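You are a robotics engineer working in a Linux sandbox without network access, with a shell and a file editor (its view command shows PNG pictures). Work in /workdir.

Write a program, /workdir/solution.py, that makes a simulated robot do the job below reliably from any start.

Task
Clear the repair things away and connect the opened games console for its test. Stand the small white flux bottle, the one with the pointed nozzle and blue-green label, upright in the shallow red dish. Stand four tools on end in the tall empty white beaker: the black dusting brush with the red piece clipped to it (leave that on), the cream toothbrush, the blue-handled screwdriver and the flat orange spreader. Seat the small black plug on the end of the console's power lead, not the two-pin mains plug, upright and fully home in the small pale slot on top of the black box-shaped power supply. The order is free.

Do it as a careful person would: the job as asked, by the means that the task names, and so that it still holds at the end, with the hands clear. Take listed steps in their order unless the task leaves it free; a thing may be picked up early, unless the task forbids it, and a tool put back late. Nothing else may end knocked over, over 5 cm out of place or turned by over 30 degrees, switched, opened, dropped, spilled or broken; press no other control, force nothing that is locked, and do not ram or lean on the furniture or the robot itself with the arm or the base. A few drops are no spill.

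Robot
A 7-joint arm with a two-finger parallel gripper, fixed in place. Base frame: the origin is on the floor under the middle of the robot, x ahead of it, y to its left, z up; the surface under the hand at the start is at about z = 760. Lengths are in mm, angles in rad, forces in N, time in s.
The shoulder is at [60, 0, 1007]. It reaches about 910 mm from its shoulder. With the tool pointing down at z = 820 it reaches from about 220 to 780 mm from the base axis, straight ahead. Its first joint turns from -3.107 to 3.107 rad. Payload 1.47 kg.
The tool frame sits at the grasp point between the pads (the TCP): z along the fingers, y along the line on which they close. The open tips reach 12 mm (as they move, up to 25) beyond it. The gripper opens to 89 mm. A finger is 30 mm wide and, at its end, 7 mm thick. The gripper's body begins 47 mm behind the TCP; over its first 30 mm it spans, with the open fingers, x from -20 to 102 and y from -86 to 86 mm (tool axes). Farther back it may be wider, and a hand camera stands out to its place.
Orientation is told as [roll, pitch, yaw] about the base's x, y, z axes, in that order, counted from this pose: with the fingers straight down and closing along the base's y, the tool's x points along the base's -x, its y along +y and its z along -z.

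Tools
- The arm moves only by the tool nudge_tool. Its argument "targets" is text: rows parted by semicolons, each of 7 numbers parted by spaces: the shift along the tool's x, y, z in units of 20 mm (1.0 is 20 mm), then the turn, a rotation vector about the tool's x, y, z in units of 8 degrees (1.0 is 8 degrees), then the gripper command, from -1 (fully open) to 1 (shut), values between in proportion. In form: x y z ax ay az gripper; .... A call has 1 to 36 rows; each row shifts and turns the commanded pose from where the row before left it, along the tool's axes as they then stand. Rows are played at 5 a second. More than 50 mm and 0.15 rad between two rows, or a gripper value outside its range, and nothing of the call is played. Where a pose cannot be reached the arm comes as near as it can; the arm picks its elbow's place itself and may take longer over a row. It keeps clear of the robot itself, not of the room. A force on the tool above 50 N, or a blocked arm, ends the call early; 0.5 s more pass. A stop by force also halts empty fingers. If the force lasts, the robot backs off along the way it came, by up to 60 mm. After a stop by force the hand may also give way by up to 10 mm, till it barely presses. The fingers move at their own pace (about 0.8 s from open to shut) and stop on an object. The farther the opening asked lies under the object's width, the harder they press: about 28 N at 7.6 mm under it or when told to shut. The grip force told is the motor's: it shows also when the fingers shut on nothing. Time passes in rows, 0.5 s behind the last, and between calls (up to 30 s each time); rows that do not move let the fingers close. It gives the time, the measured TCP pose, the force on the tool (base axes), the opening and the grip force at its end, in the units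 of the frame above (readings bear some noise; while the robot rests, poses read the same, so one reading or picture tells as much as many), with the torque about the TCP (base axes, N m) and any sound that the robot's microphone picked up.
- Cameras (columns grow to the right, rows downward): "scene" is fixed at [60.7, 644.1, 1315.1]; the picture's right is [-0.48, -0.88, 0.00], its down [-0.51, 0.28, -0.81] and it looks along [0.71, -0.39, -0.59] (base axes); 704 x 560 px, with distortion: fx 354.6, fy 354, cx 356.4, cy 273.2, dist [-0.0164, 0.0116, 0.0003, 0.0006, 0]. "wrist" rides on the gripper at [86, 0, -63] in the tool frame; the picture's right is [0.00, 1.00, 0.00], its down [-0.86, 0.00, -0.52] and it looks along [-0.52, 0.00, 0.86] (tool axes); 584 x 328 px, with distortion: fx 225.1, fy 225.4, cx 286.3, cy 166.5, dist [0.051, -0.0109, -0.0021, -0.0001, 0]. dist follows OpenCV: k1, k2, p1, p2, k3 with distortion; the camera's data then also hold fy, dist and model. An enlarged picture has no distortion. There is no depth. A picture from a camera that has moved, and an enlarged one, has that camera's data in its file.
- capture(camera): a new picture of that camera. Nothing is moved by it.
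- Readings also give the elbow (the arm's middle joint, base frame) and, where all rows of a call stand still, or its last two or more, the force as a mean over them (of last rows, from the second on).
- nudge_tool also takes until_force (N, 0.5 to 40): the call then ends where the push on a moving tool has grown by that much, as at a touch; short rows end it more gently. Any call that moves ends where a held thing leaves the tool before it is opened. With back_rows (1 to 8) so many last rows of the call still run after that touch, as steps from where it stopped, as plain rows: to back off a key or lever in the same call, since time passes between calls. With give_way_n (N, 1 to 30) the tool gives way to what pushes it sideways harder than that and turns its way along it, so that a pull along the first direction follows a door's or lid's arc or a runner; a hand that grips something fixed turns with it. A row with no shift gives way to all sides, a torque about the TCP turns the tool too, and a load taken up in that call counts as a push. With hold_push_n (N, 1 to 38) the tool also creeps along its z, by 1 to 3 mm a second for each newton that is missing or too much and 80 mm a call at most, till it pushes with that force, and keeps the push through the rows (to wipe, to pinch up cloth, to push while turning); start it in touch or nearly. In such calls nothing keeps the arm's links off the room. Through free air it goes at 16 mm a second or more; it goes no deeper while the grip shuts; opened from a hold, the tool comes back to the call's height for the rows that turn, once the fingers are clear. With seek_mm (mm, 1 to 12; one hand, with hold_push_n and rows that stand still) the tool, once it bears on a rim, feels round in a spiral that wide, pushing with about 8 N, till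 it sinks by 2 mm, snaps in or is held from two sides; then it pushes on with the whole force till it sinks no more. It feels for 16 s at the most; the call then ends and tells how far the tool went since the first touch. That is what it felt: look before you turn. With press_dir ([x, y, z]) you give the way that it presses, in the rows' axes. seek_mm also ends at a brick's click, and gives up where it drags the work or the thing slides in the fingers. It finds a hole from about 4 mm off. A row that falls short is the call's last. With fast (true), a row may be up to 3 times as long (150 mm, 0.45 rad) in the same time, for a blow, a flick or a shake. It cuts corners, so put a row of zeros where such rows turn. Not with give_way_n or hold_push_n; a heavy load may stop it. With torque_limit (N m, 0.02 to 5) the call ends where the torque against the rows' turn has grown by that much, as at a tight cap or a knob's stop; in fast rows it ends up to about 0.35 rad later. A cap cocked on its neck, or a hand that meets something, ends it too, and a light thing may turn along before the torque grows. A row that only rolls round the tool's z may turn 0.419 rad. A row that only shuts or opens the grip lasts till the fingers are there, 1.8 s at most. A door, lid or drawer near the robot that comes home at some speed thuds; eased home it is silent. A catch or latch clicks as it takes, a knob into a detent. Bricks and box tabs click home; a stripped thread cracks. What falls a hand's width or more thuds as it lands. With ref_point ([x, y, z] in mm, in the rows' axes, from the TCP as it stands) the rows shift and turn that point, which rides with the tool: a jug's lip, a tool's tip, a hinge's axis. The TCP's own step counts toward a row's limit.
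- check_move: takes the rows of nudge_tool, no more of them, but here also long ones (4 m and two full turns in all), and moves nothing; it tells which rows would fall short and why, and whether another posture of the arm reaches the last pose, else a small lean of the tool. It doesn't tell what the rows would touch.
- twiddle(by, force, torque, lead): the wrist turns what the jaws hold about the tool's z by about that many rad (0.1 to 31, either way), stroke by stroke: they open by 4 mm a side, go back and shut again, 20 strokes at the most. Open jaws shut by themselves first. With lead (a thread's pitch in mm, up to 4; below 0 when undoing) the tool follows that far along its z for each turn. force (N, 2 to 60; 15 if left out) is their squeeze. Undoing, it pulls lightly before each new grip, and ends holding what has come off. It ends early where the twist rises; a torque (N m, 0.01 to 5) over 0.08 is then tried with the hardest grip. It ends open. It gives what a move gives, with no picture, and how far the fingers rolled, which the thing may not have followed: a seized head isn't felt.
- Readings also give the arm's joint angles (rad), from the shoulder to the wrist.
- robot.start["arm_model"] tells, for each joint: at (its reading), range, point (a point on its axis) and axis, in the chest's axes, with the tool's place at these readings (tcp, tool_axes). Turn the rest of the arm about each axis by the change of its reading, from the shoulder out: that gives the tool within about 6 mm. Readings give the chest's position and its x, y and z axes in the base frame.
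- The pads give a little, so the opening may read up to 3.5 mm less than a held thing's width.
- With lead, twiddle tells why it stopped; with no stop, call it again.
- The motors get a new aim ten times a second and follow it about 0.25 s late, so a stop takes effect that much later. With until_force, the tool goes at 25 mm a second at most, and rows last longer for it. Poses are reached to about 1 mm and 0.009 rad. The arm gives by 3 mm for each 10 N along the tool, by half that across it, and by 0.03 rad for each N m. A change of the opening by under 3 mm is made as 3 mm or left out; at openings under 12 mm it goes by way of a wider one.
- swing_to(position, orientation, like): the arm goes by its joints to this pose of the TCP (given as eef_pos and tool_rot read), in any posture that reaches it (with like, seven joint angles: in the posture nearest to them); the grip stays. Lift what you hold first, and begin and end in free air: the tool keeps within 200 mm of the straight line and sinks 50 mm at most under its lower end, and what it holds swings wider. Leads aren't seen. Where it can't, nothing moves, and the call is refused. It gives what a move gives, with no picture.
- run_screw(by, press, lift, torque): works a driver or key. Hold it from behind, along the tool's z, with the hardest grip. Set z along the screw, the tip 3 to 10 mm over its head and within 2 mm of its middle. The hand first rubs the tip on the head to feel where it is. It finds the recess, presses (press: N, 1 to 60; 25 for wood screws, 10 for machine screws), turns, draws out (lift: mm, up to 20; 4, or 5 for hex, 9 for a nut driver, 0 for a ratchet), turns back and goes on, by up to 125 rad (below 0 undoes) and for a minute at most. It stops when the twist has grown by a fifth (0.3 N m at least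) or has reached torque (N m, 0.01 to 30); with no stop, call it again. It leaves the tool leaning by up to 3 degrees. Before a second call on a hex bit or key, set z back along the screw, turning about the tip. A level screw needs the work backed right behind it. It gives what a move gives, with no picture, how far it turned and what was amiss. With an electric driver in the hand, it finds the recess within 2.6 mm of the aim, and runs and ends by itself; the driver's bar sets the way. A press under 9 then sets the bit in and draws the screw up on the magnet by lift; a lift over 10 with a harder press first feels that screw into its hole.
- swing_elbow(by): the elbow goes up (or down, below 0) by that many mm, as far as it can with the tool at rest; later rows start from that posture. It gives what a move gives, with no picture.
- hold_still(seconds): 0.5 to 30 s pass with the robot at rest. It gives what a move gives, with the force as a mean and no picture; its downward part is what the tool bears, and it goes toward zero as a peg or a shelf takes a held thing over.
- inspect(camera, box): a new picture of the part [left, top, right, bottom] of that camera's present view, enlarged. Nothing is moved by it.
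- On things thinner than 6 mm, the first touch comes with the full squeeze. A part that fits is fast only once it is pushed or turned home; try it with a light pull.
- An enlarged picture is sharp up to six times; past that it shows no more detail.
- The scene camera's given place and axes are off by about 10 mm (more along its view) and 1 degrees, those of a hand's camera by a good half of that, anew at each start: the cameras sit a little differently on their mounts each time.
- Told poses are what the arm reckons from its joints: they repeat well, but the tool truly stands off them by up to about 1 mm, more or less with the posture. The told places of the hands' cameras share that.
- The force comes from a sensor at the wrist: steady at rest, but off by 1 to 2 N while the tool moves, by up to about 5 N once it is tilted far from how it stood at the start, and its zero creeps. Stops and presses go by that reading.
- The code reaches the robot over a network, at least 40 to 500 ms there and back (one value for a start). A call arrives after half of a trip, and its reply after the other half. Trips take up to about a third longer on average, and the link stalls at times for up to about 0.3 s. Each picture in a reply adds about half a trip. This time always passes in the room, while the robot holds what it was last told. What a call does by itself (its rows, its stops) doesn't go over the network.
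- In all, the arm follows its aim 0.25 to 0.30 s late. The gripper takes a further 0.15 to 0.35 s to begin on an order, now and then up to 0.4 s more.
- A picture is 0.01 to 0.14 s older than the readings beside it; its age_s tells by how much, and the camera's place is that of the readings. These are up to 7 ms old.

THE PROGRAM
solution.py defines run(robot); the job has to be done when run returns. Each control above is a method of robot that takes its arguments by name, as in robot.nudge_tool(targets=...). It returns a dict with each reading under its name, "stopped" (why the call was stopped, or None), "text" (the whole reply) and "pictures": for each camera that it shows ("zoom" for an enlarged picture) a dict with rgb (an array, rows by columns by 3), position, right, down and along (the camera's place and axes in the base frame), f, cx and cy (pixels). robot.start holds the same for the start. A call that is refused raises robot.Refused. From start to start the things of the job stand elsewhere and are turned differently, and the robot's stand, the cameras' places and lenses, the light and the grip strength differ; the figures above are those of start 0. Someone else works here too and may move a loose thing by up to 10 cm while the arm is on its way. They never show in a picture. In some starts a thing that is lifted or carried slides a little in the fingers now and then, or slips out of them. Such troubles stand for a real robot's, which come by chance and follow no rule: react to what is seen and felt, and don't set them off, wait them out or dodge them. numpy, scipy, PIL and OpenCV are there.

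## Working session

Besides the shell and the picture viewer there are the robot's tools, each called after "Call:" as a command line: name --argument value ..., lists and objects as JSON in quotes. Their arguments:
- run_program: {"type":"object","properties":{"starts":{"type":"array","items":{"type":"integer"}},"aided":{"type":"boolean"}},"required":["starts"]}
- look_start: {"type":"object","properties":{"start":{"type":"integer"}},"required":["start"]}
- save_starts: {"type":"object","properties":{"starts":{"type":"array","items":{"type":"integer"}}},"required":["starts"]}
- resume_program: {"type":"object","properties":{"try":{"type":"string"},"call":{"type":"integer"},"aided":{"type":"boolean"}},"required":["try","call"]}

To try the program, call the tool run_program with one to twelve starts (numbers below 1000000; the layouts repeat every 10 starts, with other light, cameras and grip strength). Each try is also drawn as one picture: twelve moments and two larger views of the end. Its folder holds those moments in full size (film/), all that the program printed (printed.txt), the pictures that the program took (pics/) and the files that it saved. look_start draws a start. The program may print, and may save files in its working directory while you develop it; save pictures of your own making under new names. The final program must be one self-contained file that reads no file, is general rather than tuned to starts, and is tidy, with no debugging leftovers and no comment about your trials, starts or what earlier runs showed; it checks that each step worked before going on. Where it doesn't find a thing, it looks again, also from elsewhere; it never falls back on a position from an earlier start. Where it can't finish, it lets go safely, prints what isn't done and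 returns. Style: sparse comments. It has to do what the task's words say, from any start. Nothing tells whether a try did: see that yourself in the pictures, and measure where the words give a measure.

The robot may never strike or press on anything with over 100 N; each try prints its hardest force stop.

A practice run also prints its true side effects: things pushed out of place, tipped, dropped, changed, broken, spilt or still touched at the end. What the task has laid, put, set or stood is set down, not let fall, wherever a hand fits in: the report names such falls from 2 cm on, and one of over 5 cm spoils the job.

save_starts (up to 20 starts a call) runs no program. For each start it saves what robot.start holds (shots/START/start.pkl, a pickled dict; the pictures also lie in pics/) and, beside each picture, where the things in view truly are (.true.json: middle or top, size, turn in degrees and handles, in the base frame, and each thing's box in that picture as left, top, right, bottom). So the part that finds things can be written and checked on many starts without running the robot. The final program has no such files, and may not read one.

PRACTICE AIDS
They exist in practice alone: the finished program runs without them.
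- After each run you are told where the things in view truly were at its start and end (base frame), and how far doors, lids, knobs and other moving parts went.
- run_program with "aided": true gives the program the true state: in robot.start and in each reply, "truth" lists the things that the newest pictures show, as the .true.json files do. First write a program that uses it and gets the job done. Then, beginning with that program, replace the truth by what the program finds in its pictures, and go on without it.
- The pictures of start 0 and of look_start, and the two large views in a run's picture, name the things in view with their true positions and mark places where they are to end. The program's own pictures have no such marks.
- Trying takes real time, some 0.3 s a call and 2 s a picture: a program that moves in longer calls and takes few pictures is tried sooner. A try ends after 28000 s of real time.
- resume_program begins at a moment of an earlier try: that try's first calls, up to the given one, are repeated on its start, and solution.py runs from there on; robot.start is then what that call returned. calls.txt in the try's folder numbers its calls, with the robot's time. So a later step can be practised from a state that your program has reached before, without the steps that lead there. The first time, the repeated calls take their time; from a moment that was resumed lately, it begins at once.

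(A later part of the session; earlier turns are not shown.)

```bash
cd /workdir; cat dev/src/28_plans.py dev/src/30_job.py
```

```text
# ---------------------------------------------------------------- grips and goals

@dataclass(eq=False)
class Grip:
    """Where the low corner of the finger tips goes on a thing, and which way along it the fingers lean.

    Angles are in degrees, the preferred one first. `foot` is the end that the thing is stood on.
    """
    point: tuple
    width: float
    foot: tuple = None
    direction: float = 0.
    opening: float = 48.
    tilts: tuple = (45, 52, 38, 60, 30)
    skews: tuple = (0, -10, 10, -20, 20, -30, 30, -42, 42)
    rolls: tuple = (0,)
    cost: float = 0.

    @property
    def corner(self):
        return np.array([-15, 0, tip_reach(self.width)])


def middle_grips(width, *places):
    return [Grip((x, 0, 1.5), width, direction=direction, opening=max(48, 2 * width), tilts=(10, 25, 0, 35, 45),
                 cost=abs(x - places[0]) / 40) for x in places for direction in (0, 180)]


GRIPS = {
    SPREADER: [Grip((-50, 0, 1.5), 10.5, (62.5, 0, 1)), Grip((28, 0, 1.5), 10.5, (-62.5, 0, 4), 180, cost=2.5)],
    SCREWDRIVER: [Grip((-53, 0, 1.5), 15, (65.5, 0, 7.5))],
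    TOOTHBRUSH: [Grip((-80, 0, 1.5), 14, (94, 0, 6)), Grip((66, 0, 1.5), 14, (-94, 0, 9), 180, cost=2.5)],
    BRUSH: [Grip((-37, 0, 2), 67.5, (98, 0, 9.5), opening=81, tilts=(30, 36, 24, 42), skews=(0, -4, 4))],
    BOTTLE: [Grip((0, 0, 38), 33, opening=70, tilts=(38, 46, 54), skews=tuple(range(0, 360, 15)))],
    FALLEN_BOTTLE: [Grip((-14, 0, 3), 33, opening=70, tilts=(55, 62, 48, 40), skews=(0, -8, 8, -16, 16))],
    PLUG: [Grip((24, 0, 6), 11, direction=180, opening=32, tilts=(0,), skews=(0, -10, 10),
                rolls=(0, -5, 5, -9, 9, -13, 13, -18, 18))],
}
TURNING_GRIPS = {SPREADER: middle_grips(10.5, -10, -35, 15), SCREWDRIVER: middle_grips(15, -25, -45, -8),
                 TOOTHBRUSH: middle_grips(14, 15, 45), BRUSH: middle_grips(15, 25),
                 FALLEN_BOTTLE: middle_grips(33, 10)}


def grasp(seen, grip, tilt, skew, roll):
    axes = hand(seen.yaw + (grip.direction + skew) * DEG, tilt * DEG, roll * DEG)
    p = seen.point(grip.point) - axes @ grip.corner
    p[2] += max(TABLE + 1.5 + abs(axes[2, 1]) * (grip.opening / 2 + 7) - seen.point(grip.point)[2], 0)
    cost = grip.cost + abs(tilt - grip.tilts[0]) / 15 + (roll / 12) ** 2 + (not seen.shape.round) * (skew / 22) ** 2
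    return Option(p, axes, (60 * (UP - axes[:, 2]),), cost, (seen, grip, tilt, skew, roll))


def grasps(seen, grips):
    return [grasp(seen, grip, *angles) for grip in grips for angles in product(grip.tilts, grip.skews, grip.rolls)]


def gripped(shape, grip, tilt):
    """A thing in the axes of the tool, once the pads have squared it up."""
    axes = hand(grip.direction * DEG, tilt * DEG).T
    return Sighting(shape, grip.corner - axes @ grip.point, axes)


@dataclass(eq=False)
class Goal:
    """A pose for the load relative to what takes it, the way in to it, and the height left under it."""
    place: np.ndarray
    axes: np.ndarray
    entry: np.ndarray
    cost: float = 0.
    drop: float = 0.
    side: float = 0.

    def option(self, load, origin):
        axes = self.axes @ load.axes.T
        return Option(origin + self.place - axes @ load.place, axes, (self.entry,), self.cost, self)


def leaning(grip, foot, top, spin, drop, cost, side, straight_down=False):
    """A tool on its end in the beaker, from `foot` on the floor to `top` at the rim, held from the side `spin`."""
    along = unit(top - foot + (BEAKER_HEIGHT - BEAKER_FLOOR) * UP)
    axes = turn_between(UP, along) @ Rotation.from_euler('zyz', [-grip.direction * DEG, np.pi / 2, spin]).as_matrix()
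    place = foot + BEAKER_FLOOR * UP + drop * along - axes @ grip.foot
    return Goal(place, axes, (158 - drop) * (UP if straight_down else along), cost + (drop / 16) ** 2, drop, side)


AROUND = np.arange(0, 360, 15) * DEG


def beaker_goals(shape, grip, side):
    """The short tools lean to one side, the brush takes the middle and the toothbrush what is left.

    A tool that sags in the fingers points away from the hand, so it gets room on that side.
    """
    goals = []
    if shape is BRUSH:
        for spin, lean, across, shift, drop in product(AROUND, (11, 3, 19), (0, 9), (2, -3), (15, 19, 25)):
            cost = abs(lean - 11) / 20 + abs(shift - 2) / 7 + across / 15
            foot, top = turn(UP * spin) @ [shift + lean, across, 0], shift * heading(spin)
            goals.append(leaning(grip, foot, top, spin, drop, cost, spin + np.pi, straight_down=True))
    elif shape is TOOTHBRUSH:
        for way, spin, (foot, top) in product(AROUND, AROUND[::2], ((16, 28), (24, 30), (8, 20))):
            cost = abs(top - foot - 12) / 20 + 2 * ramp(apart(top * heading(way), 22 * heading(spin)), 28, 46)
            goals.append(leaning(grip, foot * heading(way), top * heading(way), spin, 0, cost, side))
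    else:
        for way, half, swerve, (foot, top), drop in product(AROUND, (-1, 1), (0, -.4, .4, -.8, .8),
                                                            ((4, 22), (-4, 16)), (0, 7, 15)):
            cost = 3 * np.sin(way - side) ** 2 + .5 * np.sin((way - side) / 2) ** 2 + abs(swerve) + (4 - foot) / 10
            ends = np.array([[foot, 11 * half, 0], [top, 14 * half, 0]]) @ turn(UP * way).T
            goals.append(leaning(grip, *ends, way + .3 * half + np.pi + swerve, drop, cost, way))
    return goals


def crowding(goal, balls, others):
    """How much a tool on its way to a goal presses on those already there. Low down they give way easily."""
    centres = goal.place + balls[:, :3] @ goal.axes.T + np.array([0, .15, .3])[:, None, None] * goal.entry
    room = np.minimum(others.query(centres, distance_upper_bound=20)[0], 20) - balls[:, 3]
    return np.where(centres[..., 2] > 100, 9 * ramp(room, 8, -4) ** 2, 2 * ramp(room, 2, -8)).max()


def dish_goals():
    return [Goal(DISH_FLOOR * UP, turn(UP * spin), 60 * UP) for spin in AROUND]


# ---------------------------------------------------------------- the job

# Azimuth, radius and height of the camera, the side it looks from and the tilt of the hand.
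SURVEY = ((77, 430, 1130, 25, 20), (64, 700, 1120, -20, 38), (40, 400, 1170, -70, 31), (28, 690, 1160, 40, 31),
          (2, 680, 1150, -45, 25), (-3, 380, 1170, 70, 31), (-36, 520, 1150, 0, 10))
TOOLS = {SPREADER: 'orange', SCREWDRIVER: 'blue', BRUSH: 'red', TOOTHBRUSH: 'cream'}
ORDER = (SPREADER, SCREWDRIVER, BRUSH, PLUG, BOTTLE, TOOTHBRUSH)


def differ(a, b, distance, angle):
    return np.linalg.norm(a.p - b.p) > distance or Rotation.from_matrix(a.axes.T @ b.axes).magnitude() > angle


def avoiding(options, failed):
    return [replace(option, cost=option.cost + sum(not differ(option, other, 10, .18) for other in failed))
            for option in options]


class Job:
    def __init__(self, robot):
        self.bench = Bench()
        self.things = self.bench.things
        self.arm = Arm(robot, self.bench)
        self.done, self.stowed = set(), set()
        self.surveys = 0
        self.side = None
        self.crowd = np.zeros((0, 3))

    # looking

    def survey(self):
        """Look over the whole bench, each time from somewhat different places."""
        arm, views = self.arm, []
        self.bench.regard()
        if arm.load is None:
            arm.set_fingers(OPEN)
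        for azimuth, radius, height, side, tilt in SURVEY[::-1 if arm.p[1] < 0 else 1]:
            azimuth = (azimuth + (0, 6, -4)[self.surveys % 3]) * DEG
            camera = at_height(SHOULDER + radius * heading(azimuth), height)
            poses = [(hand(azimuth + (side + swerve) * DEG, tilt * DEG), abs(swerve)) for swerve in (0, -20, 20)]
            with suppress(Trouble):
                arm.approach(arm.rank([Option(camera - axes @ CAMERA, axes, cost=cost / 10) for axes, cost in poses]))
                views.append(arm.look())
        self.surveys += 1
        if len(views) < 4:
            raise Trouble('the hand could not look over the bench')
        if arm.white is None:
            arm.mount_error = camera_error(views)
            arm.white = np.median([view.white for view in views], 0)
        self.bench.outline(views)
        for shape in (BEAKER, DISH, SUPPLY, BOTTLE, FALLEN_BOTTLE, *TOOLS):
            if {DISH: BOTTLE, FALLEN_BOTTLE: BOTTLE, SUPPLY: PLUG}.get(shape, shape) not in self.done:
                starts = [guess for guess in guesses(shape, views, (150, -500), (1020, 950), TABLE, 20)
                          if self.bench.from_edge(guess.place[None]) > 0]
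                seen = best_of(starts[:12], views, self.things.get(shape))
                if seen is not None:
                    self.things[shape] = seen
                elif shape in self.stowed:
                    self.done.add(shape)
        if BOTTLE in self.things and FALLEN_BOTTLE in self.things:
            del self.things[min(BOTTLE, FALLEN_BOTTLE, key=lambda shape: self.things[shape].score)]
        self.bench.carve(views)

    def holds(self, shape):
        return self.arm.load is not None and self.arm.load.shape is shape

    def known(self, shape):
        if shape not in self.things:
            raise Trouble(f'the {shape.name} was not found')
        return self.things[shape]

    def look_down(self, place, distance, span=None):
        """A picture of a place from nearly above it, past the fingers and what they hold."""
        arm = self.arm
        self.bench.regard()
        if arm.load is None and arm.opening < OPEN:
            arm.set_fingers(OPEN)
        ray = CAMERA_AXES @ unit(np.array([0, -.1, 1] if arm.load is None else [.4, -.2, 1]))
        options = []
        for azimuth, tilt in product(AROUND, (25, 35, 45, 55)):
            axes = hand(azimuth, tilt * DEG)
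            slant = (axes @ arm.load.axes)[2, 2] if self.holds(BOTTLE) else -(axes @ ray)[2]
            options.append(Option(place - axes @ (CAMERA + distance * ray), axes, cost=-20 * slant))
        least = min(option.cost for option in options)
        arm.approach(arm.rank([replace(option, cost=option.cost - least) for option in options]))
        view = arm.look(place, span)
        if arm.load is not None:
            self.measure_load(view)
            view.hide(arm.carried().solids())
        return view

    def locate(self, shape, view):
        """Find a thing again near where it was, and if this picture does not show it, look from higher up."""
        was = self.known(shape)
        seen = find_near(was, view, 50 if shape is PLUG else 130)
        if seen is None and shape is not PLUG:
            view = self.look_down(was.place, 400)
            seen = find_near(was, view, 170)
        if seen is None:
            if shape in GRIPS:
                del self.things[shape]
            raise Trouble(f'the {shape.name} is not where it was')
        rim = rim_centre(view, seen.place + BEAKER_HEIGHT * UP) if shape is BEAKER else None
        self.things[shape] = seen if rim is None else replace(seen, place=at_height(rim, TABLE))
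        return self.things[shape]

    def locate_socket_and_plug(self):
        """The lead holds the plug towards the console, either on top of the supply or on the bench beside it."""
        supply = self.known(SUPPLY)
        view = self.look_down(supply.point(SOCKET), 260, 230)
        socket = ring_centre(view, supply.point(SOCKET), 9)
        if socket is None:
            raise Trouble('the socket was not found')
        self.things[SUPPLY] = supply = replace(supply, place=supply.place + socket - supply.point(SOCKET))
        view.hide([corners for shape, seen in self.things.items() if shape in TOOLS for corners in seen.solids()])
        upright = turn(UP * (supply.yaw + np.pi / 2))
        for middle, within in ((supply.point(SOCKET - [10, 0, 0]), 42), (at_height(socket, TABLE), 150)):
            plug = find_near(Sighting(PLUG, middle, upright), view, within)
            if plug is not None and plug.axes[:, 0] @ upright[:, 0] > .4:
                self.things[PLUG] = plug
                return socket, upright
        raise Trouble('the plug was not found')

    def measure_load(self, view):
        """Correct the way that a tool points in the fingers."""
        arm = self.arm
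        told = arm.carried()
        if told.shape in TOOLS:
            seen = refine(told, [view], (3, 1.5, .7), told.axes.T[1:2], told.axes.T[2:], arm.grip.point)
            if seen.score > .3:
                arm.load = seen.held(arm.p, arm.axes)

    def check_beaker(self):
        """The tools that stand in the beaker. Also notes where they take up room."""
        for _ in range(2):
            was = self.known(BEAKER).place
            view = self.look_down(was + BEAKER_HEIGHT * UP, 240)
            if apart(self.locate(BEAKER, view).place, was) < 20:
                break
        grid = np.mgrid[-48:49:3, -48:49:3, 48:136:6].reshape(3, -1).T.astype(float)
        radius = np.hypot(grid[:, 0], grid[:, 1])
        shown = {shape: (view.sample(colour, self.things[BEAKER].place + grid) > .5) & (radius < BEAKER_RADIUS)
                 for shape, colour in TOOLS.items()}
        inside = {shape for shape, cells in shown.items()
                  if cells[grid[:, 2] > 125].mean() > (.04 if shape is BRUSH else .003)}
        self.crowd = grid[(shown[SPREADER] | shown[SCREWDRIVER]) & (grid[:, 2] < 66 + 1.6 * radius)]
        self.bench.contents = grid[shown[BRUSH] & (grid[:, 2] > 100) & (BRUSH in inside)]
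        self.bench.beaker_top = BEAKER_HEIGHT + (65 if TOOTHBRUSH in inside | self.stowed else 8)
        return inside - set(self.things)

    def check_dish(self):
        middle = self.known(DISH).place + DISH_FLOOR * UP
        view = self.look_down(middle, 330)
        bottle = refine(Sighting(BOTTLE, middle, np.eye(3)), [view], (3, 1.5, .8))
        view.hide(bottle.solids())
        dish = refine(self.things[DISH], [view], (3, 1.5, .8))
        both_show = bottle.score > BOTTLE.least and dish.score > DISH.least
        return {BOTTLE} if both_show and apart(bottle.place, dish.place) < 15 else set()

    def check_socket(self):
        supply = self.known(SUPPLY)
        socket = supply.point(SOCKET)
        view = self.look_down(socket, 200, 80)
        top = barrel_centre(view, socket + BARREL_LENGTH * UP, -supply.axes[:, 1])
        return {PLUG} if ring_centre(view, socket, 6) is None and top is not None and apart(top, socket) < 6 else set()

    def review(self, shapes):
        """Look which of these things are where the job wants them."""
        self.done -= shapes
        for group, check in (({PLUG}, self.check_socket), ({BOTTLE}, self.check_dish), ({*TOOLS}, self.check_beaker)):
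            if group & shapes:
                with self.caution():
                    self.done |= check() & shapes

    # handling

    def feel_down(self, p, back, slow=14.):
        """Go to `p` against the direction `back`, slowly at the end, and ease off from a touch."""
        arm = self.arm
        touched = (arm.p - p) @ back > slow + 2 and arm.move(p + slow * back, step=5, force=3.5)['stopped']
        touched = touched or arm.move(p, step=2, force=2.5)['stopped']
        if touched:
            arm.move(arm.p + 1.5 * back)
        return bool(touched)

    def close_on(self, option):
        """Go down on a thing and grip it. True if it is in the fingers as planned."""
        arm, (seen, grip, tilt) = self.arm, option.note[:3]
        arm.move(option.p + option.way[0] * .55, option.axes)
        self.feel_down(option.p, unit(option.way[0]))
        if np.linalg.norm(arm.p - option.p) > 5:
            return False
        short = (option.p - arm.p) @ arm.axes * [1, 0, 1]
        arm.set_fingers(0)
        if abs(arm.gap - grip.width) > 6:
            return False
        load = gripped(seen.shape, grip, tilt)
        load = replace(load, place=load.place + short)
        if seen.shape in TOOLS:
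            view = arm.look()
            squared = load.carried(arm.p, arm.axes)
            held = max((refine(start, [view], (3, 1.5, .7), squared.axes.T[1:2], pivot=grip.point)
                        for start in (squared, seen)), key=lambda sighting: sighting.score)
            rival = find_near(held, view, 130)
            if rival is not None and rival.score > held.score + .05 and apart(rival.place, held.place) > 12:
                return False
            if grip.foot is not None and held.score < .3:
                return False
            load = held.held(arm.p, arm.axes)
        arm.load, arm.grip = load, grip
        return True

    def pick(self, shape, grips):
        """Take a thing up. Gives the pose in which the fingers closed on it."""
        arm, missed = self.arm, []
        for _ in range(6):
            self.bench.regard(but=shape)
            ranked = arm.rank(avoiding(grasps(self.known(shape), grips), missed), grips[0].opening)
            arm.set_fingers(grips[0].opening)
            planned = arm.approach(ranked)
            hover, span = arm.p, 110 if shape is PLUG else None
            seen = self.locate(shape, arm.look(self.things[shape].place, span))
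            option = grasp(seen, *planned.note[1:])
            if differ(option, planned, 14, 10 * DEG) or np.linalg.norm(arm.p - hover) > 5:
                continue
            if self.close_on(option):
                del self.things[shape]
                arm.move(arm.p + (TABLE + 62 - seen.place[2]) * UP if shape is PLUG else arm.p + option.way[0])
                return option
            missed.append(option)
            arm.set_fingers(grips[0].opening)
            arm.move(option.p + option.way[0])
            self.locate(shape, arm.look(seen.place, span))
        raise Trouble(f'the fingers could not take the {shape.name}')

    def bring(self, container, goals, failed=()):
        """Carry the load to just over a container, looking at it again on the way."""
        arm, was = self.arm, self.known(container)
        view = self.look_down(at_height(was.place, was.solids()[0][:, 2].max()), 270)
        origin = self.locate(container, view).place
        self.bench.regard(but=container, open_beaker=container is BEAKER)
        options = avoiding([goal.option(arm.load, origin) for goal in goals], failed)
        return arm.approach(arm.rank(options, arm.grip.width + 10))

    def let_go(self, clearance=14.):
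        arm = self.arm
        arm.load = None
        arm.set_fingers(min(arm.gap + clearance, OPEN))
        arm.move(arm.p - 45 * arm.axes[:, 2] + 10 * UP, step=10)
        arm.move(arm.p + 40 * UP)

    def put_down(self):
        """Lay the load on a free patch of the bench where it is easy to take again."""
        arm, bench, shape = self.arm, self.bench, self.arm.load.shape
        bench.regard()
        grip, spots = GRIPS[shape][0], []
        for radius, azimuth, swerve in product(range(300, 661, 45), np.arange(-60, 85, 6) * DEG, (0, -.6, .6)):
            place = at_height(SHOULDER + radius * heading(azimuth), TABLE)
            seen = Sighting(shape, place, turn(UP * (azimuth + swerve)))
            balls = seen.balls()
            room = np.minimum(bench.distance(balls[:, :3]), bench.from_edge(balls[:, :3]) - 40) - balls[:, 3]
            if room.min() > 15:
                cost = apart(place, arm.p) / 250 + 2 * ramp(room.min(), 60, 15) + abs(swerve)
                spots.append(replace(grasp(seen, grip, grip.tilts[0], 0, 0), cost=cost))
        goals = [Goal(spot.note[0].place, spot.note[0].axes, 60 * UP, spot.cost)
                 for spot in arm.rank(spots, grip.opening, batch=len(spots))]
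        option = arm.approach(arm.rank([goal.option(arm.load, 0) for goal in goals], arm.grip.opening))
        self.feel_down(option.p - 6 * UP, UP, 24)
        self.things[shape] = Sighting(shape, option.note.place, option.note.axes)
        self.let_go(22)

    def turn_if_awkward(self, shape):
        """Lay a thing down elsewhere first if the hand cannot take it well by its end."""
        self.bench.regard(but=shape)
        ranked = (self.arm.rank(grasps(self.known(shape), grips), grips[0].opening)
                  for grips in (GRIPS[shape], TURNING_GRIPS[shape]))
        direct, turning = (options[0].cost if options else HOPELESS for options in ranked)
        if direct > max(3.5, turning + 1.5):
            self.pick(shape, TURNING_GRIPS[shape])
            self.put_down()

    def brush_side(self):
        """The side of the beaker that faces away from the hand when it brings the brush."""
        arm, grip = self.arm, GRIPS[BRUSH][0]
        load, origin = gripped(BRUSH, grip, grip.tilts[0]), self.known(BEAKER).place
        self.bench.regard(open_beaker=True)
        ranked = arm.rank([goal.option(load, origin) for goal in beaker_goals(BRUSH, grip, 0)], grip.width + 10)
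        return ranked[0].note.side if ranked else 0.

    def rim_in_place(self):
        view = self.arm.look()
        view.hide(self.arm.carried().solids())
        expected = self.things[BEAKER].place + BEAKER_HEIGHT * UP
        rim = rim_centre(view, expected)
        return rim is not None and apart(rim, expected) < 10

    def insert(self, option):
        """Lower a tool into the beaker, a little to one side if it meets something. True once it is down."""
        arm, along, drop = self.arm, unit(option.way[0]), option.note.drop
        back, across = unit(at_height(-option.axes[:, 2], 0)), option.axes[:, 1]
        for shift in np.array([(0, 0), (0, 3), (0, -3), (5, 0), (-4, 0), (-2, 5), (-2, -5)]) @ [back, across]:
            end = option.p + shift
            height = (arm.p - end) @ along
            if shift.any():
                arm.move(end + (height + 4) * along, step=2, force=3.5)
            if height > 65:
                if self.feel_down(end + 60 * along, along, 70):
                    continue
                if not self.rim_in_place():
                    return False
            self.feel_down(end - (drop == 0) * 3 * along, along, 40)
            if (arm.p - end) @ along + drop < 30:
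                return True
        return False

    def push_plug(self, seat, axes):
        """Push the plug down at this pose of the tool. True if it snaps in, or stands a light pull."""
        arm = self.arm
        arm.move(seat + 8 * UP, axes, 5)
        hanging = arm.force[2]
        touch = arm.move(seat - 8 * UP, axes, 1.5, 3)
        push = arm.move(at_height(seat, arm.p[2] - 22), step=2, force=20)
        if any('snap' in str(reply.get('heard')) for reply in (touch, push)):
            return True
        arm.move(arm.p + 3 * UP, step=.8)
        return arm.force[2] < hanging - 2

    # steps

    def stand_tool(self, shape):
        arm, failed = self.arm, []
        self.stowed.discard(shape)
        if self.side is None:
            self.side = self.brush_side()
        self.turn_if_awkward(shape)
        self.pick(shape, GRIPS[shape])
        goals = beaker_goals(shape, arm.grip, self.side)
        if len(self.crowd):
            balls, others = shape.balls(), cKDTree(self.crowd)
            goals = [replace(goal, cost=goal.cost + crowding(goal, balls, others)) for goal in goals]
        for _ in range(2):
            option = self.bring(BEAKER, goals, failed)
            if self.insert(option):
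                self.side = option.note.side
                self.stowed.add(shape)
                return self.let_go()
            failed.append(option)
            arm.move(option.p + option.way[0], step=8)
        raise Trouble(f'the {shape.name} does not go down into the beaker')

    def stand_bottle(self):
        arm = self.arm
        if FALLEN_BOTTLE in self.things:
            self.turn_if_awkward(FALLEN_BOTTLE)
            self.pick(FALLEN_BOTTLE, GRIPS[FALLEN_BOTTLE])
            arm.load = ON_ITS_SIDE.carried(arm.load.place, arm.load.axes)
        else:
            self.pick(BOTTLE, GRIPS[BOTTLE])
        # An early touch may be the dish's rim, so it only counts after a second look at the dish.
        for early in (10, 28, 28):
            option = self.bring(DISH, dish_goals())
            if self.feel_down(option.p - 10 * UP, UP, 36) and arm.p[2] - option.p[2] < early:
                self.things[BOTTLE] = Sighting(BOTTLE, self.things[DISH].place + DISH_FLOOR * UP, np.eye(3))
                return self.let_go(22)
            arm.move(option.p + option.way[0])
        raise Trouble('the flux bottle does not come down on the floor of the dish')

    def seat_plug(self):
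        arm = self.arm
        socket, upright = self.locate_socket_and_plug()
        taken = self.pick(PLUG, GRIPS[PLUG])
        axes = upright @ arm.load.axes.T
        barrel = expected = arm.load.point(BARREL_END)
        for offset in ((-.5, 0), (-.5, 0), (1.5, 0), (-2.5, 0), (0, 2), (0, -2), (3.5, 0), (-4, 0)):
            arm.move(socket + upright @ [9, 0, 12] - axes @ barrel, axes, 10)
            view = arm.look(socket, 60)
            ring = ring_centre(view, socket, 7)
            end = barrel_centre(view, arm.p + arm.axes @ expected, -upright[:, 0])
            if ring is None:
                break
            if end is not None:
                barrel = (end - arm.p) @ arm.axes
            if self.push_plug(ring + upright @ [*offset, 0] - axes @ barrel, axes):
                self.things[PLUG] = Sighting(PLUG, socket - BARREL_END, upright)
                return self.let_go(20)
            fingers_in_the_way = arm.p[2] - socket[2] < tip_reach(arm.gap) + 4
            arm.move(arm.p + 6 * UP, step=3, force=8)
            if fingers_in_the_way:
                break
        arm.move(at_height(taken.p, arm.p[2] + 5), taken.axes, 10, 12)
        raise Trouble('the plug does not go home')

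    def free_hand(self):
        """Set down what the hand holds and take the hand out of the way."""
        arm = self.arm
        if arm.load is not None and not self.holds(PLUG):
            with suppress(Trouble):
                self.put_down()
        with suppress(Trouble):
            if arm.load is not None:
                arm.move(at_height(arm.p, TABLE + 20), step=8, force=6 if self.holds(PLUG) else 3)
                self.let_go()
        with suppress(Trouble):
            if arm.p[2] < TABLE + 220:
                arm.move(arm.p - 30 * arm.axes[:, 2] + 70 * UP, step=10, force=8)

    @contextmanager
    def caution(self):
        try:
            yield
        except Trouble as trouble:
            print(f'Trouble: {trouble}.')
            self.free_hand()

    def work_on(self, shape, survey_first):
        step = {BOTTLE: self.stand_bottle, PLUG: self.seat_plug}.get(shape, lambda: self.stand_tool(shape))
        for attempt in range(4):
            with self.caution():
                if survey_first or attempt:
                    self.survey()
                if shape in self.done:
                    return
                step()
            self.review({shape})
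            if shape in self.done:
                return

    def run(self):
        for _ in range(2):
            fresh = False
            for shape in ORDER:
                if shape not in self.done:
                    self.work_on(shape, not fresh)
                    fresh = shape in self.done
            self.review(self.done & {PLUG, BOTTLE})
            if len(self.done) == len(ORDER):
                break
        left = [shape.name for shape in ORDER if shape not in self.done]
        print(f'Not done: {", ".join(left)}.' if left else 'All done.')


def run(robot):
    Job(robot).run()
```

```bash
cd /workdir; cat dev/src/24_arm.py; cat dev/lab.py dev/x_data.py dev/overlay.py dev/sub.py; cp dev/solution_023.py solution.py
```

```text
# ---------------------------------------------------------------- arm

class Chain:
    """Kinematics of the arm for many postures at once, from the model that the robot tells."""

    def __init__(self, start):
        model, chest = start['arm_model'], np.array(start['chest axes'], float)
        self.at = np.array(model['at'])
        self.low, self.high = np.array(model['range']).T + [[.07], [-.07]]
        self.low[3] = .45
        self.points = np.array(model['point']) @ chest + start['chest position']
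        self.axes = unit(np.array(model['axis']) @ chest)
        self.tcp = np.array(model['tcp']) @ chest + start['chest position']
        self.tool = Rotation.from_matrix((np.array(model['tool_axes']) @ chest).T).as_matrix()

    def forward(self, q):
        """TCP, tool axes, and a point on each joint's axis with its direction."""
        q = np.atleast_2d(q) - self.at
        rot, shift = np.tile(np.eye(3), (len(q), 1, 1)), np.zeros((len(q), 3))
        points, axes = np.empty((2, len(q), 7, 3))
        for j in range(7):
            points[:, j], axes[:, j] = rot @ self.points[j] + shift, rot @ self.axes[j]
            cross, angle = np.cross(np.eye(3), self.axes[j]), q[:, j, None, None]
            rot = rot @ (np.eye(3) + np.sin(angle) * cross + (1 - np.cos(angle)) * (cross @ cross))
            shift = points[:, j] - rot @ self.points[j]
        return rot @ self.tcp + shift, rot @ self.tool, points, axes

    def seed(self, p, axes, flipped):
        """Rough elbow-up postures, with the wrist bent one way or the other."""
        wrist = p - 247 * axes[:, :, 2] - SHOULDER
        radius = np.hypot(wrist[:, 0], wrist[:, 1])
        q = np.zeros((len(p), 7))
        q[:, 0] = np.arctan2(wrist[:, 1], wrist[:, 0])
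        q[:, 1] = np.interp(radius, [150, 400, 600, 720], [-.6, .1, .7, 1.2]) - wrist[:, 2] / 900
        q[:, 3] = np.interp(radius, [150, 400, 600, 720], [2.6, 1.8, 1.2, .6])
        q[:, 5] = np.pi / 2
        _, tool, _, joint_axes = self.forward(q)
        across, forearm, fingers = tool[:, :, 2], joint_axes[:, 4], axes[:, :, 2]
        q[:, 4] = np.arctan2((np.cross(across, fingers) * forearm).sum(1), (across * fingers).sum(1))
        q[:, 5] = np.arccos(np.clip((forearm * fingers).sum(1), -1, 1))
        if flipped:
            q[:, 4], q[:, 5] = wrap(q[:, 4] + np.pi), -q[:, 5]
        rest = self.forward(q)[1].transpose(0, 2, 1) @ axes
        q[:, 6] = np.arctan2(rest[:, 1, 0] - rest[:, 0, 1], rest[:, 0, 0] + rest[:, 1, 1])
        return np.clip(q, self.low, self.high)

    def solve(self, p, axes, q, rounds=28):
        """Postures near q for these poses, as near as they can be reached, and whether they are."""
        for i in range(rounds):
            tcp, tool, points, joint_axes = self.forward(q)
            twist = Rotation.from_matrix(axes @ tool.transpose(0, 2, 1)).as_rotvec()
            error = np.hstack([(p - tcp) / 300, twist])
            jacobian = np.concatenate([np.cross(joint_axes, tcp[:, None] - points) / 300, joint_axes], 2)
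            pull = -q * [0, 0, .3, 0, 0, 0, 0] * (i < rounds - 8)
            left = error - np.einsum('nji,nj->ni', jacobian, pull)
            damping = (5e-4 + .1 * (error ** 2).sum(1))[:, None, None] * np.eye(6)
            weights = np.linalg.solve(jacobian.transpose(0, 2, 1) @ jacobian + damping, left[..., None])
            step = pull + (jacobian @ weights)[..., 0]
            q = np.clip(q + step / np.maximum(1, np.abs(step).max(1) / .35)[:, None], self.low, self.high)
        return q, np.abs(error).max(1) < .004


HOPELESS = 12.
HAND_BALLS = np.array([(0, -25, -72, 27), (0, 25, -72, 27), (0, -20, -115, 36), (0, 20, -115, 36),
                       (0, 0, -160, 48), (0, 0, -205, 48), (0, 0, -247, 50), (-50, 0, -105, 27),
                       (86, -9, -63, 24), (86, 9, -63, 24), (58, 0, -100, 20)], float)


def finger_balls(gap):
    tip = tip_reach(gap)
    profile = ((11, 3.5, tip - 4, 4), (9, 5, tip - 13, 6), (7, 8, tip - 24, 8), (4, 12, tip - 42, 12), (0, 22, -45, 19))
    return np.array([(front * x, side * (gap / 2 + y), z, radius)
                     for x, y, z, radius in profile for front in (-1, 1) for side in (-1, 1)])


def to_segment(points, a, b):
    share = np.clip(((points - a) * (b - a)).sum(-1) / ((b - a) ** 2).sum(-1), 0, 1)
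    return np.linalg.norm(points - a - share[..., None] * (b - a), axis=-1)


def placed(balls, p, axes):
    return p[:, None] + balls[:, :3] @ axes.transpose(0, 2, 1), balls[:, 3]


def tightness(room):
    return (9 * ramp(room, 24, -76)) ** 2


@dataclass(eq=False)
class Option:
    """A pose of the tool, and the offsets from it through which the tool comes there in straight lines."""
    p: np.ndarray
    axes: np.ndarray
    way: tuple = ()
    cost: float = 0.
    note: object = None
    posture: np.ndarray = None


class Arm:
    def __init__(self, robot, bench):
        self.robot, self.bench = robot, bench
        self.chain = Chain(robot.start)
        self.lens = robot.start['pictures']['wrist']
        self.mount_error, self.white = np.zeros(6), None
        self.opening = OPEN
        self.load = self.grip = None
        self._read(robot.start)

    def _read(self, reply):
        if 'eef_pos' in reply:
            self.p = np.array(reply['eef_pos'], float)
            self.axes = Rotation.from_euler('xyz', reply['tool_rot']).as_matrix() @ TOOL_DOWN
            self.q = np.array(reply['joint angles'], float)
            self.gap = reply['finger_gap']
            self.force = np.array(reply['wrist_force'], float)

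    def call(self, control, **arguments):
        try:
            reply = getattr(self.robot, control)(**arguments)
        except self.robot.Refused as refusal:
            raise Refusal(f'the robot refused {control}: {refusal}') from None
        self._read(reply)
        if self.load is not None and (self.gap < self.grip.width / 3 or 'left the tool' in str(reply.get('stopped'))):
            lost, self.load = self.load, None
            raise Trouble(f'the {lost.shape.name} slipped out of the fingers')
        return reply

    def carried(self):
        return self.load.carried(self.p, self.axes)

    def _targets(self, rows):
        command = np.clip(1 - 2 * self.opening / OPEN, -1, 1)
        return '; '.join(' '.join(f'{value:.4f}' for value in (*row, command)) for row in rows)

    def _line(self, start, start_axes, p, axes, step):
        twist = Rotation.from_matrix(start_axes.T @ axes).as_rotvec()
        count = np.ceil(max(np.linalg.norm(p - start) / step, np.linalg.norm(twist) / .14))
        count = int(np.clip(count, 1, 36))
        return [(*((p - start) @ start_axes @ turn(twist * i / count) / count / 20), *(twist / count / (8 * DEG)))
                for i in range(count)]

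    def can_reach(self, option):
        rows, start, start_axes = [], self.p, self.axes
        for offset in (*option.way[1:], 0):
            rows += self._line(start, start_axes, option.p + offset, option.axes, 25)
            start, start_axes = option.p + offset, option.axes
        return not self.call('check_move', targets=self._targets(rows)).get('would fall short')

    def move(self, p, axes=None, step=25., force=None):
        """Go in a straight line, with `force` only as far as a touch."""
        rows = self._line(self.p, self.axes, p, self.axes if axes is None else axes, step)
        reply = self.call('nudge_tool', targets=self._targets(rows), **({'until_force': force} if force else {}))
        if reply['stopped'] and not force:
            raise Trouble(f'a move was stopped: {reply["stopped"]}')
        return reply

    def set_fingers(self, opening):
        self.opening = opening
        self.call('nudge_tool', targets=self._targets(np.zeros((2, 6))))

    def swing(self, q):
        p, axes = (value[0] for value in self.chain.forward(q)[:2])
        angles = Rotation.from_matrix(axes @ TOOL_DOWN).as_euler('xyz')
        reply = self.call('swing_to', position=p.tolist(), orientation=angles.tolist(), like=q.tolist())
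        if reply['stopped']:
            raise Trouble(f'a swing was stopped: {reply["stopped"]}')

    def look(self, at=None, span=None):
        """A picture from the hand, enlarged to `span` mm around a place if a span is given."""
        if span is None:
            picture = self.call('capture', camera='wrist')['pictures']['wrist']
        else:
            local = (at - self.p - self.axes @ CAMERA) @ self.axes @ CAMERA_AXES - self.mount_error[:3]
            size = np.array(self.lens['rgb'].shape[1::-1])
            half = size / 2 * np.clip(span / local[2] * self.lens['f'] / size[1], 1 / 6, 1)
            middle = local[:2] / local[2] * self.lens['f'] + [self.lens['cx'], self.lens['cy']]
            middle = np.clip(middle, half, size - half)
            frame = [int(value) for value in (*(middle - half), *(middle + half))]
            picture = self.call('inspect', camera='wrist', box=frame)['pictures']['zoom']
        view = View(picture, self.axes, self.white)
        view.correct(self.mount_error)
        fingers = finger_solids(self.gap, margin=4 if self.white is None else 1)
        view.hide([self.p + corners @ self.axes.T for corners in fingers])
        return view

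    def _fine_balls(self, gap):
        return finger_balls(gap) if self.load is None else np.vstack([finger_balls(gap), self.load.balls()])

    def _beside(self, centres, radii):
        return (np.minimum(self.bench.distance(centres), centres[..., 2] - TABLE) - radii).min(1)

    def hand_room(self, p, axes, gap):
        """Least distance of the hand from anything. Fingers and load need less, so theirs counts threefold."""
        centres, radii = placed(self._fine_balls(gap), p, axes)
        return np.minimum(3 * (self.bench.distance(centres) - radii).min(1), self._beside(*placed(HAND_BALLS, p, axes)))

    def arm_room(self, q, gap):
        """Least distance of the forearm from anything, and of the hand from the arm."""
        p, axes, joints, joint_axes = self.chain.forward(q)
        forearm = joints[:, 4, None] - joint_axes[:, 4, None] * np.array([0., 60, 130, 200, 270, 340])[:, None]
        centres, radii = placed(np.vstack([HAND_BALLS, self._fine_balls(gap)]), p, axes)
        own = np.minimum(to_segment(centres, at_height(SHOULDER, TABLE - 50), SHOULDER),
                         to_segment(centres, SHOULDER, joints[:, 3, None])) - 85
        return np.minimum((own - radii).min(1), self._beside(forearm, np.array([70, 75, 60, 55, 55, 60])))

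    def _postures(self, points, axes, flipped, gap):
        """The first posture of each way through these points, and how awkward the way is."""
        q, reached = self.chain.solve(points[-1], axes, self.chain.seed(points[-1], axes, flipped))
        path = [q]
        for p in points[-2::-1]:
            q, fine = self.chain.solve(p, axes, q, 16)
            reached &= fine
            path += list(np.linspace(path[-1], q, 4)[1:])
        path = np.array(path)
        room = self.arm_room(path.reshape(-1, 7), gap).reshape(len(path), -1).min(0)
        slack = np.minimum(path - self.chain.low, self.chain.high - path).min((0, 2))
        cost = (tightness(room) + 1.5 * ramp(slack, .25, 0) + ramp(path[..., 1].min(0), -.8, -1.2)
                + 12 * ramp(np.ptp(path, axis=0).max(1), .6, 1.8) ** 2 + 1.5 * ramp(np.abs(q[:, 4]), 1.9, 3)
                + .08 * np.abs(q - self.q).max(1))
        return q, np.where(reached, cost, np.inf)

    def rank(self, options, gap=None, batch=250):
        """The options that can be reached, with the cost of tight room and awkward postures added; best first."""
        if not options:
            return []
        gap = gap or self.gap
        axes = np.array([option.axes for option in options])
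        points = np.array([[option.p + offset for offset in (*option.way, 0)] for option in options]).swapaxes(0, 1)
        samples = [points[0], *(p for a, b in zip(points, points[1:]) for p in np.linspace(a, b, 5)[1:])]
        costs = tightness(np.min([self.hand_room(p, axes, gap) for p in samples], 0)) + [o.cost for o in options]
        order, ranked = np.argsort(costs), []
        for some in np.split(order, range(batch, len(order), batch)):
            if costs[some[0]] > min([HOPELESS] + [option.cost + .3 for option in ranked]):
                break
            for flipped in (False, True):
                postures, extra = self._postures(points[:, some], axes[some], flipped, gap)
                ranked += [replace(options[i], cost=cost, posture=q)
                           for i, q, cost in zip(some, postures, costs[some] + extra) if cost < HOPELESS]
        return sorted(ranked, key=lambda option: option.cost)

    def _route(self, goal, lift, straight):
        """Postures from here to the goal: up, across and down again."""
        (here, there), _, _, _ = self.chain.forward(np.array([self.q, goal]))
        count = int(np.ceil(max(np.abs(goal - self.q)[:6].max() / .8, abs(goal[6] - self.q[6]) / 1.6, .1)))
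        q = np.linspace(self.q, goal, count + 1)
        p, axes, _, _ = self.chain.forward(q)
        line = np.linspace(here, there, count + 1)
        p = line if straight else np.column_stack([p[:, :2], line[:, 2]])
        if lift is not None:
            p[:, 2] = max(here[2], there[2]) + lift
        stops = [self.q]
        for stop in [*self.chain.solve(p, axes, q, 8)[0], goal]:
            if np.abs(stop - stops[-1]).max() > .03:
                stops.append(stop)
        return np.array(stops if len(stops) > 1 else [self.q, goal])

    def _route_cost(self, stops):
        path = np.vstack([np.linspace(a, b, 14) for a, b in zip(stops, stops[1:])])
        p, axes, _, _ = self.chain.forward(path)
        room = np.min([self._beside(*placed(self._fine_balls(self.gap), p, axes)), self.hand_room(p, axes, self.gap),
                       self.arm_room(path, self.gap)], 0)
        wanted = np.minimum(*(np.linalg.norm(p - p[i], axis=1) / 5 + room[i] for i in (0, -1)))
        cost = np.maximum(np.minimum(wanted, 45) - 5 - room, 0).max() + len(stops)
        if self.load is not None:
            cost += np.maximum(50 - self.bench.from_edge(p + axes @ self.load.place), 0).max() / 8
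        return cost

    def travel(self, goal):
        """Swing to a posture by the lowest route that has room, keeping a load over the bench."""
        refused = []
        for _ in range(4):
            routes = [(self._route(goal, lift, straight), (lift or 0) / 25)
                      for lift, straight in product((None, 0, 50, 100, 160), (True, False))]
            costs = [self._route_cost(stops) + extra
                     + 12 * sum(np.abs(stops[1] - stop).max() < .08 for stop in refused) for stops, extra in routes]
            for stop in routes[np.argmin(costs)][0][1:]:
                try:
                    self.swing(stop)
                except Refusal:
                    refused.append(stop)
                    break
            else:
                return
        raise Refusal('the arm found no way')

    def approach(self, ranked):
        """Go to the start of the way of the best option from which the robot can go on."""
        failed = []
        for option in ranked:
            if len(failed) < 4 and all(np.abs(option.posture - posture).max() > .3 for posture in failed):
                with suppress(Refusal):
                    self.travel(option.posture)
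                    if not option.way or self.can_reach(option):
                        return option
                failed.append(option.posture)
        raise Trouble('there is no clear way for the hand')
import glob,pickle,time,sys,os
for f in sorted(glob.glob('/workdir/dev/src/[0-2]*.py')): exec(compile(open(f).read(),f,'exec'))
np.set_printoptions(precision=2,suppress=True,linewidth=170)
def LV(f,gap=89,white=None):
    d=pickle.load(open(f+'.pkl','rb')); v=View(d,d['R'],white); v.tcp,v.tool=d['tcp'],d['R']; v.hide([v.tcp+c@v.tool.T for c in finger_solids(d.get("gap",gap),3)]); return v
def survey(d,cal=True):
    V=[LV(f'{d}/s{i}') for i in range(7)]
    if cal:
        if not os.path.exists(d+'/cal.npy'): np.save(d+'/cal.npy',camera_error(V))
        e=np.load(d+'/cal.npy')
        for v in V: v.correct(e)
    return V
def TR(d): return pickle.load(open(d+'/truth.pkl','rb'))
DIRS=sorted(glob.glob('/workdir/runs/014_*'))
PAL={'wood':(30,50,80),'grey':(110,110,110),'pale':(255,255,255),'cream':(120,255,255),'orange':(0,140,255),'red':(0,0,255),'blue':(255,0,0),'teal':(200,200,0)}
def classes(v):
    im=np.zeros(v.rgb.shape,float)
    for k,c in PAL.items():
        w=np.nan_to_num(v.colour(k))[...,None]; im=im*(1-w)+w*np.array(c)
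    im[v.clear==0]=im[v.clear==0]*.3+(60,0,60)
    return im.astype(np.uint8)
def tile(ims,nc,out):
    H=max(i.shape[0] for i in ims); W=max(i.shape[1] for i in ims); M=np.zeros((-(-len(ims)//nc)*H,nc*W,3),np.uint8)
    for k,i in enumerate(ims): M[k//nc*H:k//nc*H+i.shape[0],k%nc*W:k%nc*W+i.shape[1]]=i if i.ndim==3 else i[...,None]
    cv2.imwrite(out,M)
def S_(shape,p,a=0): return Sighting(shape,p,turn(UP*a))
def truth_of(shape,T):
    g=lambda n,k='centre':at_height(T[n][k],TABLE)
    y=lambda n,o=0:(T[n]['yaw']+o)*DEG
    m={'beaker':'water beaker','flux bottle':'flux bottle','spreader':'paste spreader','screwdriver':'torx screwdriver','toothbrush':'toothbrush'}
    if shape.name in m: return S_(shape,g(m[shape.name]),0 if shape.round else y(m[shape.name]))
    if shape.name=='dish': return S_(shape,g('screw dish_top','top'))
    if shape.name=='brush': a=y('dusting brush',90); return S_(shape,g('dusting brush')+turn(UP*a)@[-31.9,-3,0],a)
    if shape.name=='power supply': return S_(shape,g('console power supply'),y('console power supply',180))
    if shape.name=='plug': a=y('console lead plug',180); return S_(shape,g('console lead plug')-heading(a)*8.1,a)
def err(s,t): 
    if s is None: return 'NONE'
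    d=turn(-UP*t.yaw)@(s.place-t.place); return '%5.1f %5.1f %4.0f %.2f'%(d[0],d[1],wrap(s.yaw-t.yaw)/DEG,s.score)
for f in sorted(glob.glob('/workdir/dev/src/[3-9]*.py')): exec(compile(open(f).read(),f,'exec'))
SH={s.name:s for s in globals().copy().values() if isinstance(s,Shape) and s is not FALLEN_BOTTLE}
def RV(run,n,hide_load=False):
    d=pickle.load(open(glob.glob('/workdir/runs/%s*/v%02d.pkl'%(run,n))[0],'rb')); v=View(d,d['R'],d['white']); v.correct(d['err']); v.tcp,v.tool=d['tcp'],d['R']; v.hide([v.tcp+c@v.tool.T for c in finger_solids(d['gap'],1)])
    v.d=d; v.T=d['truth']; v.things={SH[k]:Sighting(SH[k],*t) for k,t in d['things'].items()}; v.load=d['load'] and Sighting(SH[d['load'][0]],*d['load'][1:]); v.label='%s v%d'%(run,n)
    if hide_load and v.load: v.hide(v.load.carried(v.tcp,v.tool).solids())
    return v
def draw(v,seen=(),im=None,colour=(0,255,0)):
    im=v.rgb[...,::-1].copy() if im is None else im
    for s in seen:
        if s is None: continue
        for c in s.solids(): cv2.polylines(im,[cv2.convexHull(np.round(v.project(c)*8).astype(np.int32))],True,colour,1,cv2.LINE_AA,3)
    cv2.putText(im,getattr(v,'label',''),(4,14),0,.5,(0,255,255),1); return im
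def scatter(sets,xr,yr,label='',S=380):
    im=np.full((S,S,3),255,np.uint8); px=lambda x,y:(int((x-xr[0])/(xr[1]-xr[0])*S),int(S-(y-yr[0])/(yr[1]-yr[0])*S))
    for x in np.arange(xr[0],xr[1],xr[2]): cv2.line(im,px(x,yr[0]),px(x,yr[1]),(225,225,225)); cv2.putText(im,'%.3g'%round(x,3),px(x,yr[0]),0,.35,(0,0,0))
    for y in np.arange(yr[0],yr[1],yr[2]): cv2.line(im,px(xr[0],y),px(xr[1],y),(225,225,225)); cv2.putText(im,'%.3g'%round(y,3),px(xr[0],y),0,.35,(0,0,0))
    for X,Y,c in sets:
        for x,y in zip(X,Y): cv2.circle(im,px(x,y),1,c,-1)
    cv2.putText(im,label,(40,14),0,.5,(0,0,0)); return im

def find(shape,V): return best_of(guesses(shape,V,(150,-500),(1020,950),TABLE,8),V)
_swing0 = Arm.swing; _dropped = set()
_rng = np.random.default_rng(int(abs(hash(tuple(np.round(_pk.load(open('start.pkl','rb'))['pictures']['wrist']['position'],1))))) % 10**6) if False else None
def _swing1(self, q):
    global _rng
    if _rng is None: _rng = np.random.default_rng(int(self.lens['f'] * 1000))
    if self.load is not None and self.load.shape.name not in _dropped and self.load.shape in _DROP:
        path = np.linspace(self.q, q, 21); p, axes, _, _ = self.chain.forward(path); at = p + axes @ self.load.place
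        if self.load.shape is BRUSH: ok = np.nonzero(at[:, 0] < _rng.uniform(480, 720))[0]
        else: ok = np.nonzero(at[:, 1] < self.bench.things[DISH].place[1] + _rng.uniform(30, 220))[0]
        if len(ok):
            if ok[0]: _swing0(self, path[ok[0]])
            _dropped.add(self.load.shape.name); load = self.load; self.load = None
            _log('DROP', load.shape.name, load.carried(self.p, self.axes).place)
            self.set_fingers(min(self.gap + 12, OPEN)); self.load = load; self.set_fingers(0)
    _swing0(self, q)
Arm.swing = _swing1
_DROP = (BRUSH, BOTTLE)


# ======== DEV OVERLAY (not part of the final program)
import pickle as _pk, time as _time, traceback as _tb
np.set_printoptions(precision=1, suppress=True, linewidth=200)
_LOG = open('log.txt', 'w'); _T = {}; _N = [0, 0, 0.]
_NAMES = {'beaker': 'water beaker', 'flux bottle': 'flux bottle', 'spreader': 'paste spreader', 'screwdriver': 'torx screwdriver', 'toothbrush': 'toothbrush', 'dish': 'screw dish', 'brush': 'dusting brush', 'power supply': 'console power supply', 'plug': 'console lead plug'}
def _log(*a): print(*a, file=_LOG, flush=True)
def _tr(name):
    t = _T.get(_NAMES[name]); return '' if t is None else 'TRUE %s yaw %s tilt %s z %s' % (t['centre'], t['yaw'], t['tilt'], t['foot_top_z'])
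def _s(x):
    if isinstance(x, Sighting): return '%s@%s yaw %.0f pitch %.0f sc %.2f' % (x.shape.name, x.place, x.yaw / DEG, np.arcsin(np.clip(-x.axes[2, 0], -1, 1)) / DEG, x.score)
    if isinstance(x, Option):
        n = x.note
        n = 'grip%s %s' % (n[1].point, n[2:]) if isinstance(n, tuple) else ('goal %s drop %s side %.0f c%.1f' % (n.place, n.drop, n.side / DEG, n.cost) if isinstance(n, Goal) else '')
        return 'opt %s z%s cost %.1f %s q%s' % (x.p, np.array2string(x.axes[:, 2], precision=2), x.cost, n, x.posture)
    if isinstance(x, Shape): return x.name
    if isinstance(x, (list, tuple, set)): return '[%s]' % ', '.join(map(_s, list(x)[:4])) if len(x) < 5 else '[%d]' % len(x)
    if isinstance(x, View): return 'v%s' % getattr(x, 'n', '?')
    if isinstance(x, (Grip, Job, Arm, Goal)): return ''
    return str(x)
_call = Arm.call
def _call2(self, control, **k):
    robot = self.robot
    class P:
        Refused = robot.Refused
        def __getattr__(s, name):
            def f(**kk):
                try: r = getattr(robot, name)(**kk)
                except robot.Refused as e: _N[0] += 1; _log('    #%d %s REFUSED %s' % (_N[0], name, e), self.p, np.array2string(self.q, precision=2), np.array(kk.get('position', 0)), np.array2string(np.array(kk.get('like', 0)), precision=2)); raise
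                _N[0] += 1
                for t in r.get('truth') or []:
                    if 'centre' in t: _T[t['name']] = t
                if 'pictures' in r and r['pictures']: _P[0] = list(r['pictures'].values())[0]
                if 'eef_pos' in r and name not in ('capture', 'inspect'):
                    ex = (' STOP ' + r['stopped'][:60] if r['stopped'] else '') + (' HEARD %s' % r['heard'] if r.get('heard') else '') + (' SHORT' if 'short' in r['text'] else '')
                    if name == 'swing_to' and np.abs(np.array(k['like']) - r['joint angles']).max() > .25: ex += ' POSTURE %s vs %s' % (np.array(r['joint angles']), np.array(k['like']))
                    _log('    #%d t%.0f %s%s %s F%s gap %.1f%s' % (_N[0], r['time'], name[:5], '!%g' % k['until_force'] if 'until_force' in k else '', np.array(r['eef_pos']), np.array(r['wrist_force']), r['finger_gap'], ex))
                elif name == 'check_move' and r.get('would fall short'): _log('    #%d check %s' % (_N[0], r['would fall short']))
                return r
            return f
    self.robot = P()
    try: return _call(self, control, **k)
    finally: self.robot = robot
_P = [None]
Arm.call = _call2
_look = Arm.look
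def _look2(self, *a, **k):
    v = _look(self, *a, **k); _N[1] += 1; v.n = _N[1]
    _pk.dump(dict(_P[0], tcp=self.p, R=self.axes, gap=self.gap, white=self.white, err=self.mount_error, truth=dict(_T), load=None if self.load is None else (self.load.shape.name, self.load.place, self.load.axes),
                  things={s.name: (t.place, t.axes) for s, t in self.bench.things.items() if s is not FALLEN_BOTTLE}), open('v%02d.pkl' % v.n, 'wb'))
    _log('    look v%d' % v.n)
    t = self.load and _T.get(_NAMES[self.load.shape.name])
    if t:
        c = self.carried(); corners = np.vstack([x[2] for x in c.shape.parts[:1 if c.shape is BOTTLE else 9]]); mid = (corners.min(0) + corners.max(0)) / 2
        if c.shape is BOTTLE: mid[2] = 43
        _log('    HAND v%d %s true-est (thing axes) %s tilt true %s est %.0f' % (v.n, c.shape.name, (np.array(t['centre']) - c.point(mid)) @ c.axes, t['tilt'], np.arccos(np.clip(c.axes[2, 2], -1, 1)) / DEG))
    return v
Arm.look = _look2
def _wrap(owner, name, head=False):
    f = owner[name] if isinstance(owner, dict) else getattr(owner, name)
    def g(*a, **k):
        t0 = _time.process_time()
        if head: _log('%s %s (#%d)' % (name.upper(), ' '.join(_s(x) for x in a[:2]), _N[0]))
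        try: r = f(*a, **k)
        except Trouble as e: _log('  %s TROUBLE %s' % (name, e)); raise
        sh = [x for x in a if isinstance(x, Shape)]
        if r is not None or not head: _log('  %s(%s) -> %s %s [%.1fs]' % (name, ' '.join(_s(x) for x in a[:2]).strip(), _s(r), _tr(sh[0].name) if sh else '', _time.process_time() - t0))
        return r
    if isinstance(owner, dict): owner[name] = g
    else: setattr(owner, name, g)
for _n in ('ring_centre', 'barrel_centre', 'rim_centre', 'camera_error'):
    if _n in globals(): _wrap(globals(), _n)
for _n in ('survey', 'stand_tool', 'stand_bottle', 'seat_plug', 'pick', 'free_hand', 'bring', 'put_down', 'review', 'turn_over'):
    if hasattr(Job, _n): _wrap(Job, _n, True)
for _n in ('check_beaker', 'check_dish', 'check_socket', 'brush_side', 'push_plug', 'insert', 'close_on'):
    if hasattr(Job, _n): _wrap(Job, _n)
_bo = best_of
def best_of(starts, views, *a):
    t0 = _time.process_time(); r = _bo(starts, views, *a); starts = starts or [x for x in a[:1] if x]
    if starts: _log('  find(%s %s) -> %s %s [%.1fs]' % (starts[0].shape.name + ('-fallen' if starts[0].shape is FALLEN_BOTTLE else ''), _s(views), _s(r), _tr(starts[0].shape.name), _time.process_time() - t0))
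    return r
_app = Arm.approach
def _app2(self, ranked):
    o = _app(self, ranked)
    if o.way or o.cost > 1: _log('  chose', _s(o), 'of', len(ranked), 'no.', ranked.index(o))
    return o
Arm.approach = _app2
_ml = Job.measure_load
def _ml2(self, *a, **k):
    arm = self.arm; before = arm.load; r = _ml(self, *a, **k)
    if arm.load is not None: _log('  load', _s(arm.load.carried(arm.p, arm.axes)), 'moved', before.axes.T @ (arm.load.place - before.place), 'turned %.1f' % (Rotation.from_matrix(before.axes.T @ arm.load.axes).magnitude() / DEG), _tr(arm.load.shape.name))
    return r
Job.measure_load = _ml2
_cb = Job.check_beaker
def _cb2(self):
    r = _cb(self); b = _T.get('water beaker')
    for n in ('paste spreader', 'torx screwdriver', 'dusting brush', 'toothbrush'):
        t = _T.get(n)
        if b and t and t['centre'][2] > 790: d = np.array(t['centre']) - b['centre']; _log('    IN %s r %.0f dir %.0f yaw %s tilt %s z %s' % (n, np.hypot(*d[:2]), bearing(d) / DEG, t['yaw'], t['tilt'], t['foot_top_z']))
    return r
Job.check_beaker = _cb2
_run = run
def run(robot):
    _pk.dump(robot.start, open('start.pkl', 'wb'))
    try: _run(robot)
    except Exception: _log(_tb.format_exc()); raise
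def sub(f,a,b):
    f='/workdir/dev/src/'+[x for x in __import__('os').listdir('/workdir/dev/src') if x.startswith(f)][0]
    s=open(f).read(); assert s.count(a)==1,(f,a,s.count(a)); open(f,'w').write(s.replace(a,b))
def between(f,a,b,new):
    f='/workdir/dev/src/'+[x for x in __import__('os').listdir('/workdir/dev/src') if x.startswith(f)][0]
    s=open(f).read(); assert s.count(a)==1,(f,a,s.count(a)); i=s.index(a); j=s.index(b,i) if b else len(s); open(f,'w').write(s[:i]+new+s[j:])
```

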